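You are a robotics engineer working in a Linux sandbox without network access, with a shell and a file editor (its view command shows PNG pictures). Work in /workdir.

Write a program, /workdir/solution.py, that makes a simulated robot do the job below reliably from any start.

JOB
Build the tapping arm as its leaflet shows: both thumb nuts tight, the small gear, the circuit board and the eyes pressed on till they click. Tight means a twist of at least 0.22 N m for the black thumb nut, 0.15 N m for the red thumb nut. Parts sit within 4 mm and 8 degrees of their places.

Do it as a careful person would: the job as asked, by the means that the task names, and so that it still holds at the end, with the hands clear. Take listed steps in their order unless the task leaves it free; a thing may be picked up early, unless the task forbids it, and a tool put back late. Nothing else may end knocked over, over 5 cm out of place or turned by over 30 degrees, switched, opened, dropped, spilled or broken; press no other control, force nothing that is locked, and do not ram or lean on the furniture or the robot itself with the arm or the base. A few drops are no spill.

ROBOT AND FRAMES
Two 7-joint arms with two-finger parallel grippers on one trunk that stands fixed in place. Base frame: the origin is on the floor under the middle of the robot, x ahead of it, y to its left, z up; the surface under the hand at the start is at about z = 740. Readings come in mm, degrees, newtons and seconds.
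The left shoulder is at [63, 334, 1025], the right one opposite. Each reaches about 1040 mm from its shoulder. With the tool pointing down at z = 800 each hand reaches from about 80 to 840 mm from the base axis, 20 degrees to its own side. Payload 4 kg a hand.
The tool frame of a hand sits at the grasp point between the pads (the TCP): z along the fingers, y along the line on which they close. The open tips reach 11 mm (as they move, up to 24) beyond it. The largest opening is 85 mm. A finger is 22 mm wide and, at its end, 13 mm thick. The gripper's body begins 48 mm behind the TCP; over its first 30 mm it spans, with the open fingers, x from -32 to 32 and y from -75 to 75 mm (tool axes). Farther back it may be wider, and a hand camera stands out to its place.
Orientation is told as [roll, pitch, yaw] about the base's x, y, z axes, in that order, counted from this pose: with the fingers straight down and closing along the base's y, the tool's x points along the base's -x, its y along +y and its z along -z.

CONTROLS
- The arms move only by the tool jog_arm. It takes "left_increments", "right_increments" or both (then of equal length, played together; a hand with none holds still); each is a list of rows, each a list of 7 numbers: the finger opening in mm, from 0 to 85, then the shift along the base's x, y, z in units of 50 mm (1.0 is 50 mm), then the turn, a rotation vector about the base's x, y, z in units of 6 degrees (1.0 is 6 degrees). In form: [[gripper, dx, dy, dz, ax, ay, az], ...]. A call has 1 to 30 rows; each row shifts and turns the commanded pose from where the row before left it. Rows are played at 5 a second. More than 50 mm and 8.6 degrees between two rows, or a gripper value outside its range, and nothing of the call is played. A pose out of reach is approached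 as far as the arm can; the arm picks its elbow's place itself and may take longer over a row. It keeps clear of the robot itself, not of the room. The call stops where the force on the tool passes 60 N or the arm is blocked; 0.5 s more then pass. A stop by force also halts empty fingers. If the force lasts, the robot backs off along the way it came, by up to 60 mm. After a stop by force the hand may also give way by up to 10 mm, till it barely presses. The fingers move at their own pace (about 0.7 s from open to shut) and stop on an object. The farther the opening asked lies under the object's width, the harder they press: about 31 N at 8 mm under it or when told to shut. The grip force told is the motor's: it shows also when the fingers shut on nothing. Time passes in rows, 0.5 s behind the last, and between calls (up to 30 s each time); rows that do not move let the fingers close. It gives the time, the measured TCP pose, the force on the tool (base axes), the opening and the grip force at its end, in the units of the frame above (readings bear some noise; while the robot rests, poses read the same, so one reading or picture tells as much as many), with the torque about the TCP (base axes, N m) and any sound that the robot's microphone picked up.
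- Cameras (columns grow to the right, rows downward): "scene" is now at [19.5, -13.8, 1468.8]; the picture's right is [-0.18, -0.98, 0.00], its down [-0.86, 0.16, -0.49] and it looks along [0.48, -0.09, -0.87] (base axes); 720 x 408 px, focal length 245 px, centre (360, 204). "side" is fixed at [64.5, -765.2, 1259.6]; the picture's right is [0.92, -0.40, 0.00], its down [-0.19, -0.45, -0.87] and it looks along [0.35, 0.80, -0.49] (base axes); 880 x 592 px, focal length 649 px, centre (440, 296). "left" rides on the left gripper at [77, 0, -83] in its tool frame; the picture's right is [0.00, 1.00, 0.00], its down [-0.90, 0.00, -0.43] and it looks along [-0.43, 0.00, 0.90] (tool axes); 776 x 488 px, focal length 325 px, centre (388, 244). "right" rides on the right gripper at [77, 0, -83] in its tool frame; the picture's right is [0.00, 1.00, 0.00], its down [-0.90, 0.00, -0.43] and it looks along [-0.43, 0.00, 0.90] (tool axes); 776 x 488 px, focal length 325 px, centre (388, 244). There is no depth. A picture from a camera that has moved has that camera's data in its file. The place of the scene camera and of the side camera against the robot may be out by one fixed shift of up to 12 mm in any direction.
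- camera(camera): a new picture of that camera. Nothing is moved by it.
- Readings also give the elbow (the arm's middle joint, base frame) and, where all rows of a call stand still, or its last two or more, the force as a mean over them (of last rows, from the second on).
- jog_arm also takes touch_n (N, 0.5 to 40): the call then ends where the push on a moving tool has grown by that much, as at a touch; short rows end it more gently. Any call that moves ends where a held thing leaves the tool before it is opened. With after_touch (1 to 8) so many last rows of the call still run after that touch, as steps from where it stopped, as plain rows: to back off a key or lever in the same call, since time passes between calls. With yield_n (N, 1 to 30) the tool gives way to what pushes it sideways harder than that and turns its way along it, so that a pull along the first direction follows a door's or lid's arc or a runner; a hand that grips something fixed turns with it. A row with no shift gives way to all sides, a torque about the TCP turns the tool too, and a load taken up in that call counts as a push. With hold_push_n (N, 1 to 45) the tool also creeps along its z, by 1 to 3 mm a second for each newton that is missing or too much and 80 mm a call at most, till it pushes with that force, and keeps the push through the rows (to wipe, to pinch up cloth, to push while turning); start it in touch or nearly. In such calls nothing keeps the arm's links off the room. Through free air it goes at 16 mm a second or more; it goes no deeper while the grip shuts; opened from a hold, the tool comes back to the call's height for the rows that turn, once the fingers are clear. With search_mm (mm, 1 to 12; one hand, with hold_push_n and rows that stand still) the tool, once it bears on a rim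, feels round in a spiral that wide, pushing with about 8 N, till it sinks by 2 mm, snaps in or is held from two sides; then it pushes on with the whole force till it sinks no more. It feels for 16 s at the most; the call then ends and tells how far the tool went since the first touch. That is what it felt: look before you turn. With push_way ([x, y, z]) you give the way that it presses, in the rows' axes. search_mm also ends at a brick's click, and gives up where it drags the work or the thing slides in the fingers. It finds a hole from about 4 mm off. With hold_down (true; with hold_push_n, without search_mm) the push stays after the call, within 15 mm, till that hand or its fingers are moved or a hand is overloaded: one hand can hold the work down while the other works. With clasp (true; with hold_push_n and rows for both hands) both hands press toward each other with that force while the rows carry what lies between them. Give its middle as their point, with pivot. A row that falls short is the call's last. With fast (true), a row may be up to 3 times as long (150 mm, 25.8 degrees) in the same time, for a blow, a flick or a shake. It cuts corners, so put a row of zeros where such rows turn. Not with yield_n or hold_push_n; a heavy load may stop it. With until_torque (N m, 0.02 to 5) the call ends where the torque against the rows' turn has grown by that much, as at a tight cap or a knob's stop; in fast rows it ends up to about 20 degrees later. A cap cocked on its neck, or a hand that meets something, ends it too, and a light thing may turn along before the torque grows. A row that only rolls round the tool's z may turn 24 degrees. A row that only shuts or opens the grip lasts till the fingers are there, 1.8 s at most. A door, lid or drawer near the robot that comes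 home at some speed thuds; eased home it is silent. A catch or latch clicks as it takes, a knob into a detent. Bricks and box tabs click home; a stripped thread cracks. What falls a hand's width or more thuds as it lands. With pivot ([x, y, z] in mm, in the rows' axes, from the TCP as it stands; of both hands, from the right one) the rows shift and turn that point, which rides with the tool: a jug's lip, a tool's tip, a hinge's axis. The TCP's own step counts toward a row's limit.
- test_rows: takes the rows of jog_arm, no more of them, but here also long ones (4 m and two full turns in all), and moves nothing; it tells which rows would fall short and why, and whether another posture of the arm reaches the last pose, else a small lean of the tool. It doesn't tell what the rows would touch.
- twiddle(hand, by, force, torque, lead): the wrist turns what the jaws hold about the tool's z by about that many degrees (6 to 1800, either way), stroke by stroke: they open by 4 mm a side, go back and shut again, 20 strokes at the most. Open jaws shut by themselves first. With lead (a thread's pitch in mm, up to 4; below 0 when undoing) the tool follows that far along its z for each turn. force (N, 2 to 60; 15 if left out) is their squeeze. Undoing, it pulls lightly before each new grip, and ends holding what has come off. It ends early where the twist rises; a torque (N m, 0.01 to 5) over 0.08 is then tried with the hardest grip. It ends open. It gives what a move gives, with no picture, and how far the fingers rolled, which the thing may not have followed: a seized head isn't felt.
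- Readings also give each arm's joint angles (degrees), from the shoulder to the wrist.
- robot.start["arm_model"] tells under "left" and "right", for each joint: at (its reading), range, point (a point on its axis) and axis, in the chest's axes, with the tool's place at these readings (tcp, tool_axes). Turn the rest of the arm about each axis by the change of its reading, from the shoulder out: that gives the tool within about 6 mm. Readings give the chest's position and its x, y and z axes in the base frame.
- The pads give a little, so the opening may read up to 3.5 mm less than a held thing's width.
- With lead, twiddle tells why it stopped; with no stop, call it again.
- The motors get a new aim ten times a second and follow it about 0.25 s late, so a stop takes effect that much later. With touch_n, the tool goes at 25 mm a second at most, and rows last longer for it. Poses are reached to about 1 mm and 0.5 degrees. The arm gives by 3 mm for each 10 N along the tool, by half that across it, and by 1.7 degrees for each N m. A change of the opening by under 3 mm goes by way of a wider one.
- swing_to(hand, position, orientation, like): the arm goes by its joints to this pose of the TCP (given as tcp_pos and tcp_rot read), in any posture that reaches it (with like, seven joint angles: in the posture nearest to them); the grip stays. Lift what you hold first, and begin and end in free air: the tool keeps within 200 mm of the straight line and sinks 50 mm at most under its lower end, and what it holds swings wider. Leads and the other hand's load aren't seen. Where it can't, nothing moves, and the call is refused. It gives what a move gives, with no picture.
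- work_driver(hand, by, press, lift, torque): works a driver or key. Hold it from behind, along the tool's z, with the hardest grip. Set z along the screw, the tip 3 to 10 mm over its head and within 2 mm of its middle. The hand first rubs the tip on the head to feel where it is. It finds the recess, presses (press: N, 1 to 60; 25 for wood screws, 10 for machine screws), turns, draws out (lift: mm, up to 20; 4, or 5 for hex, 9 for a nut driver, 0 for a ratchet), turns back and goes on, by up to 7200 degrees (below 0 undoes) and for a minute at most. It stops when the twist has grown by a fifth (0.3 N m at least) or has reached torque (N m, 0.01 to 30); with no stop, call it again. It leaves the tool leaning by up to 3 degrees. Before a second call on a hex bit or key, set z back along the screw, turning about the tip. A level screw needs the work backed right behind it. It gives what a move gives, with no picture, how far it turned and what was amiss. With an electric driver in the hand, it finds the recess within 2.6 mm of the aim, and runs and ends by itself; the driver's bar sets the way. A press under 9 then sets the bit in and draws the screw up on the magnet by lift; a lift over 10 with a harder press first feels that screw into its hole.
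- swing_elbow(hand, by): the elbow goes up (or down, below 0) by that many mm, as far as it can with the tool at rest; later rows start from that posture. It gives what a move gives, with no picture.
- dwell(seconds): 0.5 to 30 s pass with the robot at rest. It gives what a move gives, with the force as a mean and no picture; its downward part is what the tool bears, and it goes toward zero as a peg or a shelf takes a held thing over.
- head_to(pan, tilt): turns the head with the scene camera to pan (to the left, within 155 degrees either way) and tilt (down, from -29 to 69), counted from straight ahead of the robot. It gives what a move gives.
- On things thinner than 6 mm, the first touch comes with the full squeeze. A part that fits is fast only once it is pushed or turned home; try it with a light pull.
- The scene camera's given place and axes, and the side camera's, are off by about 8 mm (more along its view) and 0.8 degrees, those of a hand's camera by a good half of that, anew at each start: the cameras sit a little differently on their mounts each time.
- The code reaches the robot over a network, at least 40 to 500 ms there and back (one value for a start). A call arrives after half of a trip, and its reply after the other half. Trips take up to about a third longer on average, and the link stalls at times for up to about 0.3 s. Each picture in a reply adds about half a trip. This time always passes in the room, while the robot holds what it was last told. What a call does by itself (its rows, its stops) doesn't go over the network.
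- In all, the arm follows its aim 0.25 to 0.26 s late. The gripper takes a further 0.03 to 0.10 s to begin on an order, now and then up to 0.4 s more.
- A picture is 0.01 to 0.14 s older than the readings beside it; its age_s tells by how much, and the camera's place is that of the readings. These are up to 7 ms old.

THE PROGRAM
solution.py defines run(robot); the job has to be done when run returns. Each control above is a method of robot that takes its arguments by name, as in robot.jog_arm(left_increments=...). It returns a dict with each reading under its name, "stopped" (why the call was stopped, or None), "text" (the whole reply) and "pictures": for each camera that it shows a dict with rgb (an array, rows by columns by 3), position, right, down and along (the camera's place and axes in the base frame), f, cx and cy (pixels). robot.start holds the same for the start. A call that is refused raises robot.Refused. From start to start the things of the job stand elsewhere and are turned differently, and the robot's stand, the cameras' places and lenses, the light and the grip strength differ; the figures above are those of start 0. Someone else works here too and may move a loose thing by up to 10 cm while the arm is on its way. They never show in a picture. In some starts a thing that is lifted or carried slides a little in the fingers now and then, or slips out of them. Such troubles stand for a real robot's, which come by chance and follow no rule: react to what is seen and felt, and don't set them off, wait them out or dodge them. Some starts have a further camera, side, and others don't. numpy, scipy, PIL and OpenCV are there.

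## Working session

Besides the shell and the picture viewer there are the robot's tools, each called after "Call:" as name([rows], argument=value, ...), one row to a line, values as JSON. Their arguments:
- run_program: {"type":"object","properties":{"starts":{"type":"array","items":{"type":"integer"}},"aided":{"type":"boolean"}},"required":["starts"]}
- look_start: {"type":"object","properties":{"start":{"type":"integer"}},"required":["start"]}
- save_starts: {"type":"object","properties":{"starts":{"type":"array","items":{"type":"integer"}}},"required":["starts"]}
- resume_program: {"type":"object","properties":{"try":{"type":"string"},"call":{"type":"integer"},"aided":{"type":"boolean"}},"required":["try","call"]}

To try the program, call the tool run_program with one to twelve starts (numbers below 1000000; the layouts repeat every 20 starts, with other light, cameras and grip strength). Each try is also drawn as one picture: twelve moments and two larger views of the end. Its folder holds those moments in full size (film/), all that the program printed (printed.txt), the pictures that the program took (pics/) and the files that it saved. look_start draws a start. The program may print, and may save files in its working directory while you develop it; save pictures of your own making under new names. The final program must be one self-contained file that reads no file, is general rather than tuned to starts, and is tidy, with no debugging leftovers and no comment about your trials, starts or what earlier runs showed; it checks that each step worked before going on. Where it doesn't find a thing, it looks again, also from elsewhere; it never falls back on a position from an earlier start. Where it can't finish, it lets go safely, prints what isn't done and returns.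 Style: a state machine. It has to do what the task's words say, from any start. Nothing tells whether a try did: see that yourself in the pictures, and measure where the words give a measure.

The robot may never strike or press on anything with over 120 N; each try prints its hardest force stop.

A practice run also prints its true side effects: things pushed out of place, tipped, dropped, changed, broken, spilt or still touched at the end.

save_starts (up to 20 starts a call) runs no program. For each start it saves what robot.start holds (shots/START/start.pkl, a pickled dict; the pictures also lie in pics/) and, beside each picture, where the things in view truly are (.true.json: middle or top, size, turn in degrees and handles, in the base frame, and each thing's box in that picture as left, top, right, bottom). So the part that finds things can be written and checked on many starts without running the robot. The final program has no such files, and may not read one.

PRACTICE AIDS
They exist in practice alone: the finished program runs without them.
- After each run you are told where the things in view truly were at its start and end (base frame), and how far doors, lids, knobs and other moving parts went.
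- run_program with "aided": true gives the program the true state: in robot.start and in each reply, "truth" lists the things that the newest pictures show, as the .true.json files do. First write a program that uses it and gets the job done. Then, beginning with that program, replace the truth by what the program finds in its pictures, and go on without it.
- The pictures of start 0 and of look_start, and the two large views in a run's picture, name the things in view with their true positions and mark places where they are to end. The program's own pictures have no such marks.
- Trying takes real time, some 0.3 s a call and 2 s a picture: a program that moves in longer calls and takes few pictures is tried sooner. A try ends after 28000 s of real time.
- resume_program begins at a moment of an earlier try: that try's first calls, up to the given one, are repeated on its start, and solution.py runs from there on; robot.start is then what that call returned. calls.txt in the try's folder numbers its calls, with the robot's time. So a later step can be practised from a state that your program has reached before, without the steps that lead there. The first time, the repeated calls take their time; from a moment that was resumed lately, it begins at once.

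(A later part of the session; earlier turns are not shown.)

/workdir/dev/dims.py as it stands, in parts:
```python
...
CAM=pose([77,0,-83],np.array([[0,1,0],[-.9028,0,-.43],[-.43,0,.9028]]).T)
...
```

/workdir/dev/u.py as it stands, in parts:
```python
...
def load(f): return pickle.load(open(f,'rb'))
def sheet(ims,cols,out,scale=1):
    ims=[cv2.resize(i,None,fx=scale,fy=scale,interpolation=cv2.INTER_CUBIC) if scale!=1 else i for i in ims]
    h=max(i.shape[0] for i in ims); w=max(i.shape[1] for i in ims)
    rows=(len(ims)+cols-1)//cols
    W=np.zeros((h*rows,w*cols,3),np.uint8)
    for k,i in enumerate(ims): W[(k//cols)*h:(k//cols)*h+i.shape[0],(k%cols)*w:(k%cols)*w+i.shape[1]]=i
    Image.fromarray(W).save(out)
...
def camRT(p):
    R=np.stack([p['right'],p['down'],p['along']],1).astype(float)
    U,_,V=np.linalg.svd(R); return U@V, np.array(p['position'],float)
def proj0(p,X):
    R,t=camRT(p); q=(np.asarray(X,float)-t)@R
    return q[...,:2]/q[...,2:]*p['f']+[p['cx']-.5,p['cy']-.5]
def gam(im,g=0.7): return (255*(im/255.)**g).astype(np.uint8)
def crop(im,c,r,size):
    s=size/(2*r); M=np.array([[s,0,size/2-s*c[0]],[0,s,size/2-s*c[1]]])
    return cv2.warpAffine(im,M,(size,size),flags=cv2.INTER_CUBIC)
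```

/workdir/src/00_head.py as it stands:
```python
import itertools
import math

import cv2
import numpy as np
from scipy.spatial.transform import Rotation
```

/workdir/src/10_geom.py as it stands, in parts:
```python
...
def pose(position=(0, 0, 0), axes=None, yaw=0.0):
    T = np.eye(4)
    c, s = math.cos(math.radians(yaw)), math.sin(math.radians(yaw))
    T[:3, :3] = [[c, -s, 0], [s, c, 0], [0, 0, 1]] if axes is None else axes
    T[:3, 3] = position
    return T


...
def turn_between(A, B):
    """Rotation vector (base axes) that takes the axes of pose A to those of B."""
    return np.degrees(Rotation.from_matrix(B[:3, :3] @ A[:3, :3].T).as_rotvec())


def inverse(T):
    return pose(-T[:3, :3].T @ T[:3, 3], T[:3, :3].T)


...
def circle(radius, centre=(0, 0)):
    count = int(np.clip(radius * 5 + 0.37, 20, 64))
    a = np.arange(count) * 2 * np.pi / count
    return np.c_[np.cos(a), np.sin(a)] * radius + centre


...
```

View /workdir/dev/t.png

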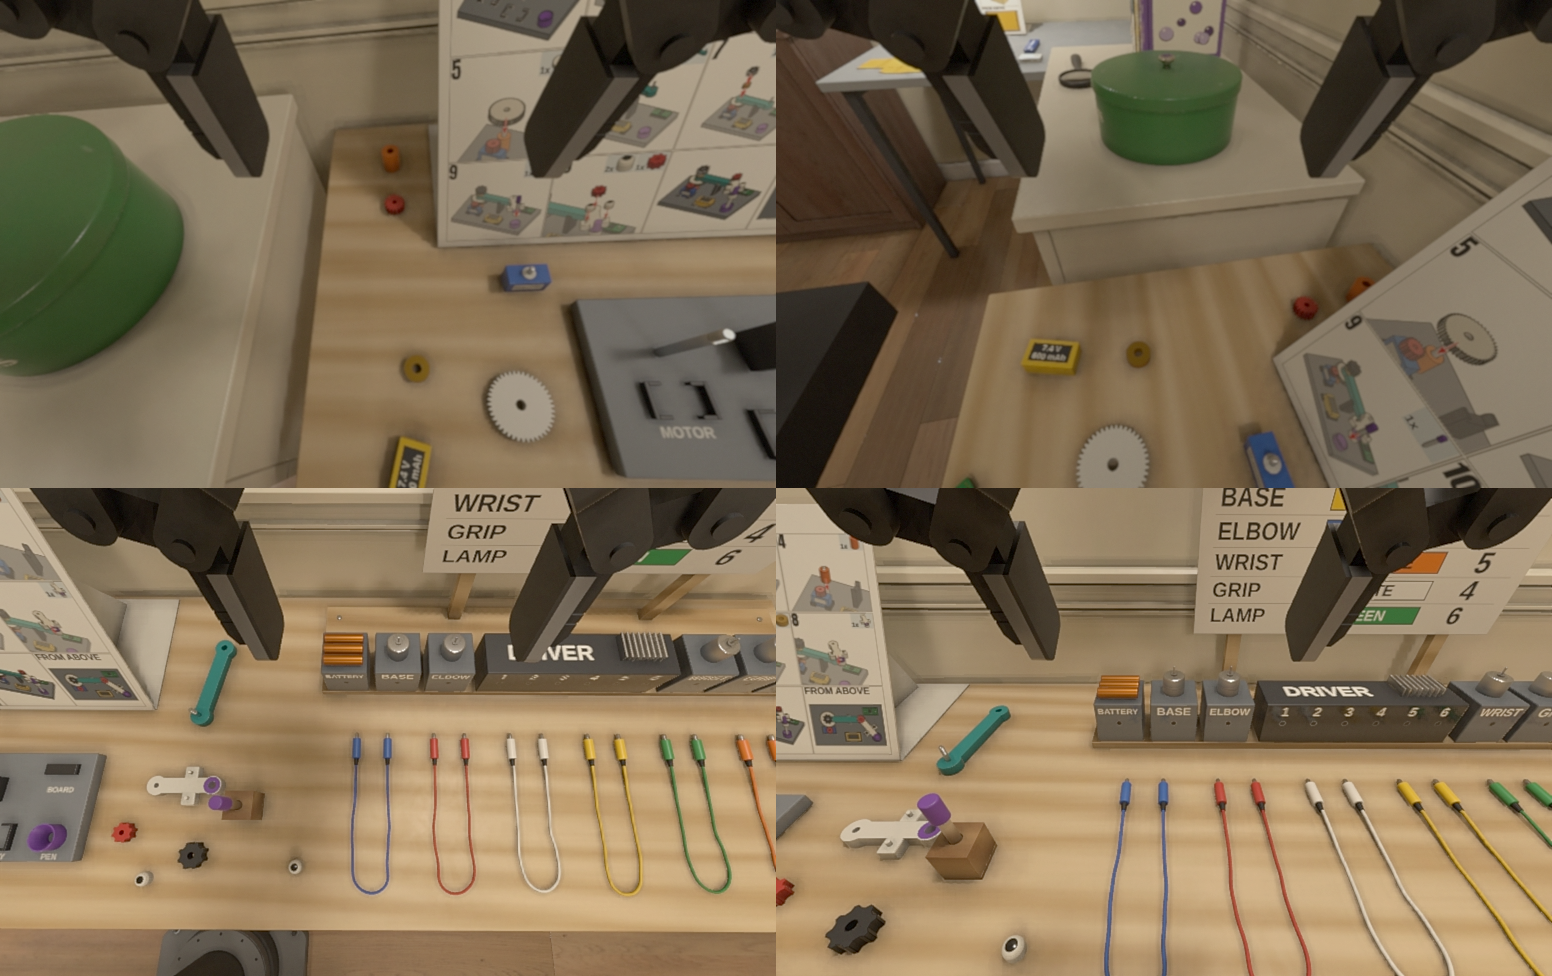

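View /workdir/dev/t2.png

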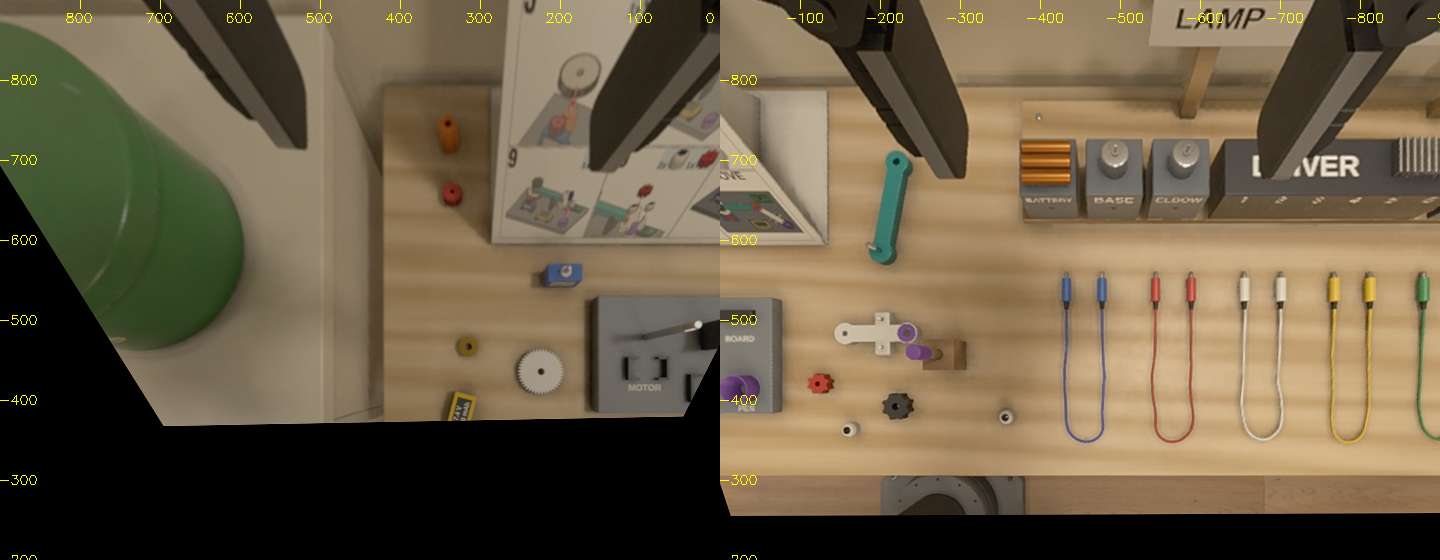

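```bash
cd /workdir
python3 -c "
import sys; sys.path.insert(0,'dev')
from u import *
ims=[]
for n in ('side_a','side_b'):
    d=load(f'runs/005_start14/{n}.pkl'); p=d['pic']; T=np.array([335,-270,875.]); c=proj0(p,T+[0,0,110]); print(c,p['position'],T)
    im=gam(crop(p['rgb'],c,130,700),.55); s=700/260
    for z in range(0,260,20):
        for dx in (-100,-50,0,50,100):
            q=(proj0(p,T+[dx,0,z])-c)*s+350; cv2.circle(im,tuple(q.astype(int)),2,(255,0,0),-1)
            if dx==100: cv2.putText(im,str(z),tuple(q.astype(int)+4),0,.4,(0,0,255))
    ims.append(im)
sheet(ims,2,'dev/t.png')
sheet([gam(load(f'runs/005_start14/R_fing_{g}.pkl')['pic']['rgb'],.5)[150:,100:676] for g in (85,55,30,10)],2,'dev/t2.png',1.2)
" && echo ok
```

```text
[686.268 163.128] [ 120.5  816.  1124. ] [ 335. -270.  875.]
[686.268 163.128] [ 120.5  816.  1124. ] [ 335. -270.  875.]
ok
```

View /workdir/dev/t.png

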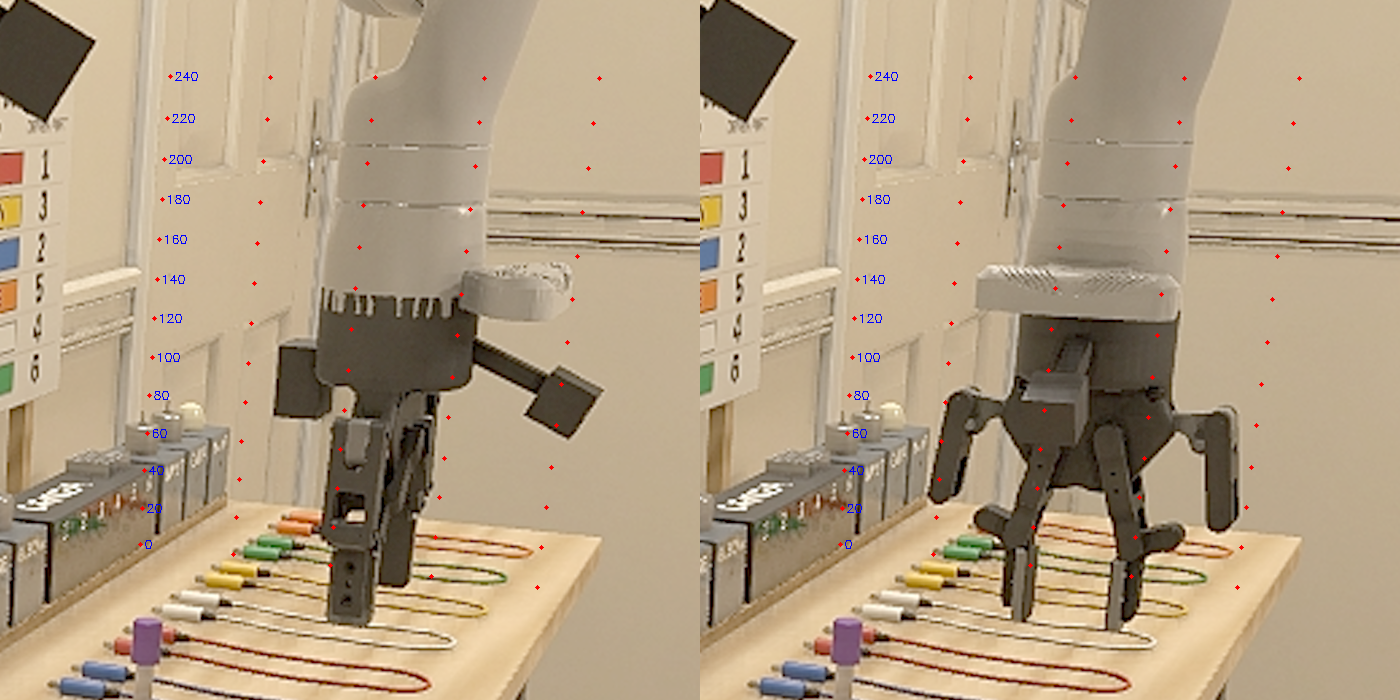

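View /workdir/dev/t2.png

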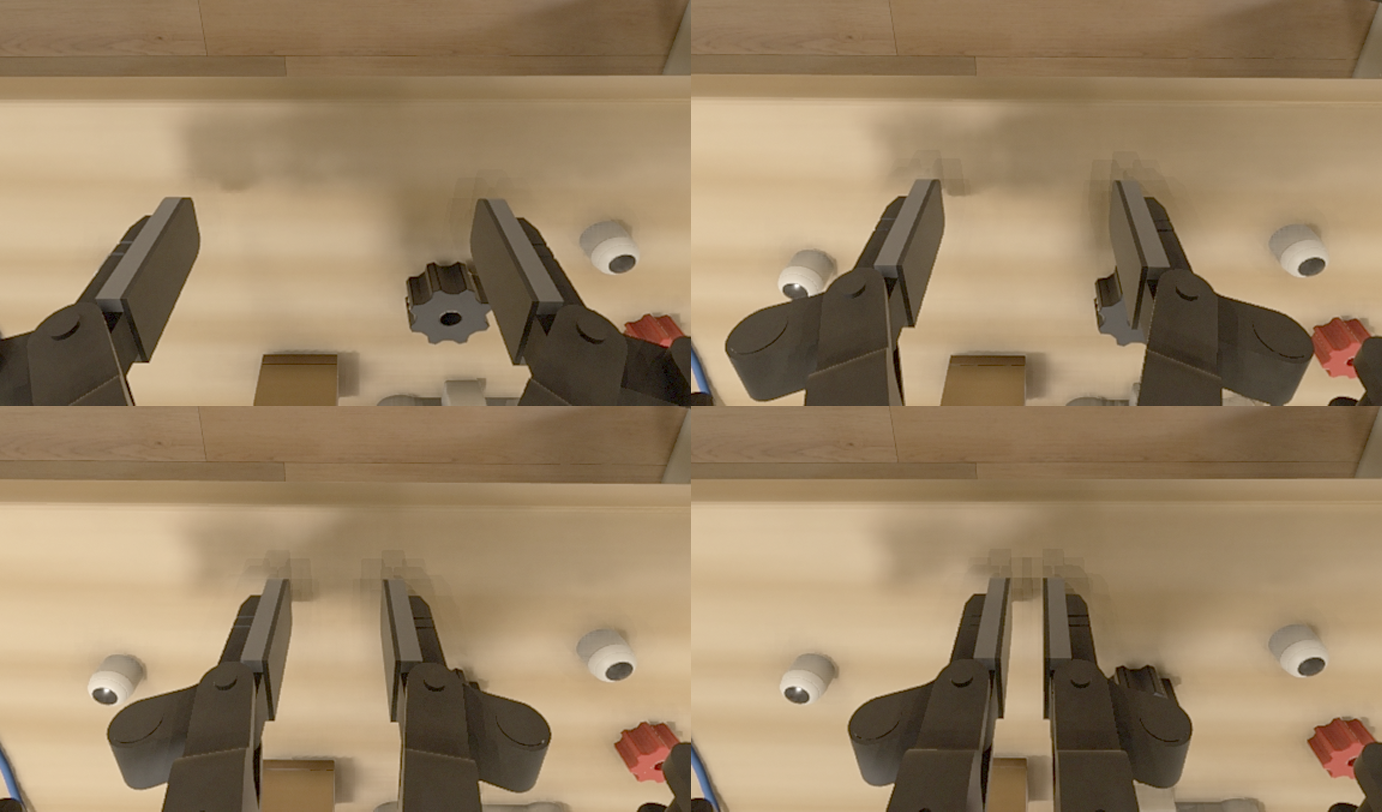

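```bash
cd /workdir
python3 - <<'E'
import sys,re; sys.path.insert(0,'dev')
from dims import *
R0=np.diag([-1.,1,-1])
for h in 'RL':
  M=[]
  for l in open('runs/005_start14/printed.txt'):
    if l.startswith(h+'_'):
        n=l.split()[0]; a=[np.array(eval(x)) for x in re.findall(r'\[[^\]]*\]',l)]
        T=pose(a[0],Rot.from_euler('xyz',a[1],degrees=True).as_matrix()@R0)
        R,t=camRT(load(f'runs/005_start14/{n}.pkl')['pic']); D=inverse(T)@pose(t,R)
        M.append(np.r_[D[:3,3],turn_between(CAM,D)])
  M=np.array(M); print(h,M.mean(0),M.std(0),abs(M-M.mean(0)).max(0))
for s in range(20):
    d=load(f'shots/{s}/start.pkl'); o=[]
    for h in ('left','right'):
        T=pose(d[h+'_tcp_pos'],Rot.from_euler('xyz',d[h+'_tcp_rot'],degrees=True).as_matrix()@R0); R,t=camRT(d['pictures'][h]); D=inverse(T)@pose(t,R)
        o+=[D[:3,3].round(1),np.round(d[h+'_joint angles']).astype(int)]
    print(s,*o)
E
```

```text
R [ 76.979  -0.302 -82.989  -0.098  -0.044   0.011] [0.276 0.166 0.181 0.04  0.093 0.053] [0.601 0.347 0.384 0.118 0.187 0.092]
L [ 76.02    0.785 -82.941  -0.074  -0.127   0.002] [0.296 0.557 0.212 0.066 0.031 0.038] [0.632 1.333 0.559 0.198 0.072 0.1  ]
0 [ 76.6   1.  -82.9] [  36   28   68   80  -26   89 -150] [ 77.1  -0.1 -83.3] [ 20  22 -18  71   7  88 142]
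1 [ 76.7  -1.4 -83.1] [-16  26 -46  81  18  81 150] [ 76.8   0.6 -83. ] [ -1  21 -41  82  13  83 140]
2 [ 76.    0.5 -83. ] [  18   27   61   82  -23   84 -138] [ 77.6  -0.1 -82.9] [ 48  22   0  72   0  87 133]
3 [ 78.2   0.  -83.3] [  0  30 -36  74  17  82 146] [ 76.3  -0.2 -83.1] [-16  30 -52  82  24  80 144]
4 [ 78.3   1.  -83. ] [134 -44  78  86  44 102 130] [ 76.9  -0.7 -83.1] [  1  21 -39  83  13  81 141]
5 [ 77.1  -1.2 -83. ] [-46  25 -74  87  24  86 152] [ 76.7   0.3 -83. ] [  1  21 -38  83  13  80 140]
6 [ 76.8  -1.2 -83.1] [-32  10 -57  89   9  85 155] [ 76.8   0.4 -83.2] [ -8  18 -44  83  13  84 143]
7 [ 75.9  -0.8 -83.2] [-10  32 -49  79  24  80 142] [ 76.9   0.1 -83.1] [-33  21 -73  89  20  85 140]
8 [ 76.5  -0.9 -83. ] [-26  25 -52  90  20  75 151] [ 76.5   0.3 -82.1] [-19  37 -55  83  30  76 142]
9 [ 78.3   0.3 -83.3] [  12   16   32   78   -8   89 -161] [ 76.9  -0.2 -82.6] [ 38  17  -7  85   2  78 136]
10 [ 77.9   0.2 -82.8] [ -6  26 -36  78  15  81 150] [ 76.8  -0.4 -82.8] [ -8  18 -44  87  13  80 143]
11 [ 76.5  -0.6 -82.9] [-42  30 -73  93  29  79 146] [ 77.1   0.3 -83.2] [ -5  30 -41  76  20  80 145]
12 [ 76.5  -0.7 -82.5] [-11  23 -32  91  12  70 157] [ 77.    0.2 -83.2] [-33  34 -74  84  32  86 140]
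13 [ 78.9   0.  -83.2] [-26  20 -48  83  15  84 158] [ 76.6  -0.3 -82.6] [ -9  30 -46  76  22  83 144]
14 [ 76.1   1.  -83.3] [   8   14   31   92   -8   75 -156] [ 77.2  -0.5 -82.9] [ 44  17   1  77   0  86 137]
15 [ 76.1  -0.8 -82.9] [ -6  27 -35  83  16  75 150] [ 77.8   0.3 -82.4] [ -7  32 -45  76  22  82 142]
16 [ 75.5   0.4 -83.4] [-43  33 -72  84  31  85 151] [ 77.3  -0.1 -82.8] [ 18  23 -21  77   8  81 141]
17 [ 75.9   0.5 -83.2] [ -5  15 -36  86   9  82 148] [ 77.3   0.1 -83.2] [-14  15 -46  87  11  82 147]
18 [ 77.9  -0.4 -83.1] [  32   28   55   87  -23   77 -155] [ 76.7  -0.1 -83. ] [ 16  26 -27  80  12  77 137]
19 [ 77.2   0.9 -82.7] [ -8  19 -46  81  13  86 142] [ 76.9   0.  -82.9] [-25  18 -62  84  16  87 143]
```

```bash
cd /workdir; ls -la . src dev runs; cat src/00_head.py src/10_geom.py
```

```text
.:
total 44
drwxr-xr-x  8 agent agent 4096 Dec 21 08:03 .
drwxr-xr-x 22 root  root  4096 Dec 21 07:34 ..
drwxr-xr-x  2 agent agent 4096 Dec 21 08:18 dev
drwxr-xr-x  2 agent agent 4096 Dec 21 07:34 pics
drwxr-xr-x  6 agent agent 4096 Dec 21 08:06 runs
drwxr-xr-x 22 agent agent 4096 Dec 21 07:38 shots
-rw-r--r--  1 agent agent 4221 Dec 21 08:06 solution.py
drwxr-xr-x  2 agent agent 4096 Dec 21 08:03 src
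drwxr-xr-x  3 agent agent 4096 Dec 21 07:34 start0

dev:
total 15832
drwxr-xr-x 2 agent agent    4096 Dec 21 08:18 .
drwxr-xr-x 8 agent agent    4096 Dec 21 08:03 ..
-rw-r--r-- 1 agent agent 3522471 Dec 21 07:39 all_side.png
-rw-r--r-- 1 agent agent    1392 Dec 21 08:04 base_x.pkl
-rw-r--r-- 1 agent agent    1382 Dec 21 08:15 base_x2.pkl
-rw-r--r-- 1 agent agent    2174 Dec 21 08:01 calib0.py
-rw-r--r-- 1 agent agent    3643 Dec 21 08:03 dims.py
-rw-r--r-- 1 agent agent    1818 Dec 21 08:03 fitbase.py
-rw-r--r-- 1 agent agent     925 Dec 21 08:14 fitbase2.py
-rw-r--r-- 1 agent agent    4222 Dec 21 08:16 fitparts.py
-rw-r--r-- 1 agent agent 1129881 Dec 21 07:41 leaf_0_10.png
-rw-r--r-- 1 agent agent 1190698 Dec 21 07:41 leaf_0_110.png
-rw-r--r-- 1 agent agent 1128758 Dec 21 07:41 leaf_0_210.png
-rw-r--r-- 1 agent agent 1185059 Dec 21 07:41 leaf_1_10.png
-rw-r--r-- 1 agent agent 1220806 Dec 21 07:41 leaf_1_110.png
-rw-r--r-- 1 agent agent 1159268 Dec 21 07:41 leaf_1_210.png
-rw-r--r-- 1 agent agent 1139388 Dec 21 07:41 leaf_2_10.png
-rw-r--r-- 1 agent agent 1179118 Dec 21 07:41 leaf_2_110.png
-rw-r--r-- 1 agent agent 1131590 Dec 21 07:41 leaf_2_210.png
-rw-r--r-- 1 agent agent    1160 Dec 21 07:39 lib0.py
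-rw-r--r-- 1 agent agent     687 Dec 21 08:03 ortho.py
-rw-r--r-- 1 agent agent     919 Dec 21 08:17 room.py
-rw-r--r-- 1 agent agent  979664 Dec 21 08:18 t.png
-rw-r--r-- 1 agent agent 1153980 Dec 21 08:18 t2.png
-rw-r--r-- 1 agent agent     625 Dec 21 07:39 tab.py
-rw-r--r-- 1 agent agent    1824 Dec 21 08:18 tri.py
-rw-r--r-- 1 agent agent    1233 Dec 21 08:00 u.py

runs:
total 24
drwxr-xr-x 6 agent agent 4096 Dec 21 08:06 .
drwxr-xr-x 8 agent agent 4096 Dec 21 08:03 ..
drwxr-xr-x 3 agent agent 4096 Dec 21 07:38 002_start1
drwxr-xr-x 4 agent agent 4096 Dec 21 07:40 003_start3
drwxr-xr-x 4 agent agent 4096 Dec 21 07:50 004_start3
drwxr-xr-x 4 agent agent 4096 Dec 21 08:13 005_start14

src:
total 20
drwxr-xr-x 2 agent agent 4096 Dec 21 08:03 .
drwxr-xr-x 8 agent agent 4096 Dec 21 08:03 ..
-rw-r--r-- 1 agent agent  107 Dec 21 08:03 00_head.py
-rw-r--r-- 1 agent agent 7081 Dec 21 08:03 10_geom.py
import itertools
import math

import cv2
import numpy as np
from scipy.spatial.transform import Rotation


# --------------------------------------------------------------------------
# Frames and solids (mm and degrees; a pose is a 4 x 4 matrix)
# --------------------------------------------------------------------------

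def pose(position=(0, 0, 0), axes=None, yaw=0.0):
    T = np.eye(4)
    c, s = math.cos(math.radians(yaw)), math.sin(math.radians(yaw))
    T[:3, :3] = [[c, -s, 0], [s, c, 0], [0, 0, 1]] if axes is None else axes
    T[:3, 3] = position
    return T


def turn(rotation_vector):
    return Rotation.from_rotvec(np.radians(rotation_vector)).as_matrix()


def turn_between(A, B):
    """Rotation vector (base axes) that takes the axes of pose A to those of B."""
    return np.degrees(Rotation.from_matrix(B[:3, :3] @ A[:3, :3].T).as_rotvec())


def inverse(T):
    return pose(-T[:3, :3].T @ T[:3, 3], T[:3, :3].T)


def apply(T, points):
    return np.asarray(points, float) @ T[:3, :3].T + T[:3, 3]


def shifted(T, by):
    return pose(T[:3, 3] + by, T[:3, :3])


def nudged(T, six):
    """T after a shift (first three) and a turn (last three) in its own axes."""
    return T @ pose(six[:3], turn(six[3:]))


def yaw_of(T):
    return math.degrees(math.atan2(T[1, 0], T[0, 0]))


def tilt_of(T):
    return math.degrees(math.acos(np.clip(T[2, 2], -1, 1)))


def wrap(angle, period=360.0):
    return (angle + period / 2) % period - period / 2


def unit(v):
    v = np.asarray(v, float)
    return v / np.maximum(np.linalg.norm(v, axis=-1, keepdims=True), 1e-9)


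def circle(radius, centre=(0, 0)):
    count = int(np.clip(radius * 5 + 0.37, 20, 64))
    a = np.arange(count) * 2 * np.pi / count
    return np.c_[np.cos(a), np.sin(a)] * radius + centre


def rectangle(length, width, centre=(0, 0)):
    return np.array([[-1, -1], [1, -1], [1, 1], [-1, 1]]) * [length / 2, width / 2] + centre


def star(teeth, tip, root, tip_share, root_share):
    """Outline of a gear or a thumb nut, with a tooth on the x axis."""
    a = np.array([-tip_share / 2, tip_share / 2, 0.5 - root_share / 2, 0.5 + root_share / 2])
    a = (np.arange(teeth)[:, None] + a).ravel() * 2 * np.pi / teeth
    return np.c_[np.cos(a), np.sin(a)] * np.tile([tip, tip, root, root], teeth)[:, None]


def along_outline(outline, z, step):
    """Points on a closed outline at height z, their tangents and outward normals."""
    points, tangents = [], []
    for a, b in zip(outline, np.roll(outline, -1, 0)):
        count = max(1, int(np.linalg.norm(b - a) / step + 0.37))
        points.append(a + (b - a) * ((np.arange(count) + 0.5) / count)[:, None])
        tangents.append(np.tile(unit(b - a), (count, 1)))
    p, t = np.vstack(points), np.vstack(tangents)
    zero = np.zeros(len(p))
    return np.c_[p, zero + z], np.c_[t, zero], np.c_[t[:, 1], -t[:, 0], zero]


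class Solid:
    """An upright box or cylinder. `edges` names those that show in a picture:
    t for the top rim, b for the bottom rim, s for the sides."""

    def __init__(self, round_, centre, half, colour, edges):
        self.round, self.colour, self.edges = round_, colour, edges
        self.centre, self.half = np.array(centre, float), np.array(half, float)

    def outline(self):
        if self.round:
            return circle(self.half[0], self.centre[:2])
        return rectangle(*(2 * self.half[:2]), self.centre[:2])

    def corners(self):
        rim = self.outline()
        return np.vstack([np.c_[rim, np.full(len(rim), self.centre[2] + s * self.half[2])]
                          for s in (-1, 1)])

    def distance(self, points):
        """Signed distance of points from the surface."""
        p = points - self.centre
        if self.round:
            q = np.stack([np.hypot(p[..., 0], p[..., 1]), np.abs(p[..., 2])], -1) - self.half[1:]
        else:
            q = np.abs(p) - self.half
        return np.sqrt((np.maximum(q, 0) ** 2).sum(-1)) + np.minimum(q.max(-1), 0)

    def hides(self, points, eye, swell):
        """Which points the solid, grown by `swell`, hides from the eye."""
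        p, d, half = points - self.centre, eye - points, self.half + swell
        d = np.where(np.abs(d) < 1e-9, 1e-9, d)
        ta, tb = (-half - p) / d, (half - p) / d
        enter, leave = np.minimum(ta, tb).max(1), np.maximum(ta, tb).min(1)
        if self.round:
            a, b = (d[:, :2] ** 2).sum(1), (p[:, :2] * d[:, :2]).sum(1)
            root = np.sqrt(np.maximum(b * b - a * ((p[:, :2] ** 2).sum(1) - half[0] ** 2), 0))
            enter, leave = np.maximum(enter, (-b - root) / a), np.minimum(leave, (-b + root) / a)
        return (leave > np.maximum(enter, 0)) & (enter < 1)


def box(length, width, z0, z1, colour, at=(0, 0), edges="tbs"):
    return Solid(False, (*at, (z0 + z1) / 2), (length / 2, width / 2, (z1 - z0) / 2), colour, edges)


def cylinder(diameter, z0, z1, colour, at=(0, 0), edges="tbs"):
    radius = diameter / 2
    return Solid(True, (*at, (z0 + z1) / 2), (radius, radius, (z1 - z0) / 2), colour, edges)


class Shape:
    """Solids plus marks: level outlines (holes, labels, teeth) as (outline, z)."""

    def __init__(self, solids, marks=(), step=1.5):
        self.solids, self.step = solids, step
        self.corners = np.vstack([s.corners() for s in solids])
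        self.low, self.high = self.corners.min(0), self.corners.max(0)
        self.radius = np.hypot(*self.corners[:, :2].T).max()
        self.middle = (self.low + self.high) / 2
        rims = []
        for s in solids:
            for key, side in (("t", 1), ("b", -1)):
                if key in s.edges:
                    p, t, out = along_outline(s.outline(), s.centre[2] + side * s.half[2], step)
                    rims.append((p, t, 0.3 * (out - [0, 0, side])))
        for outline, z in marks:
            p, t, _ = along_outline(outline, z, step)
            rims.append((p, t, np.tile([0, 0, 0.3], (len(p), 1))))
        self.rims = rims

    def edges(self, eye):
        """Edge points as seen from the eye, their tangents, and a point just off each."""
        found = list(self.rims)
        for s in self.solids:
            if "s" not in s.edges:
                continue
            feet = s.outline()
            if s.round:
                way = eye[:2] - s.centre[:2]
                spread = math.acos(min(1.0, s.half[0] / max(np.linalg.norm(way), 1e-9)))
                a = math.atan2(way[1], way[0]) + np.array([spread, -spread])
                feet = s.centre[:2] + s.half[0] * np.c_[np.cos(a), np.sin(a)]
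            count = max(1, int(2 * s.half[2] / self.step + 0.37))
            z = s.centre[2] + s.half[2] * ((2 * np.arange(count) + 1) / count - 1)
            p = np.c_[np.repeat(feet, count, 0), np.tile(z, len(feet))]
            found.append((p, np.tile([0.0, 0, 1], (len(p), 1)), 0.3 * unit((p - s.centre) * [1, 1, 0])))
        p, t, off = (np.vstack(column) for column in zip(*found))
        return p, t, p + off

    def distance(self, points):
        return np.min([s.distance(points) for s in self.solids], 0)

    def hides(self, points, eye, swell=0.0):
        return np.any([s.hides(points, eye, swell) for s in self.solids], 0)
```

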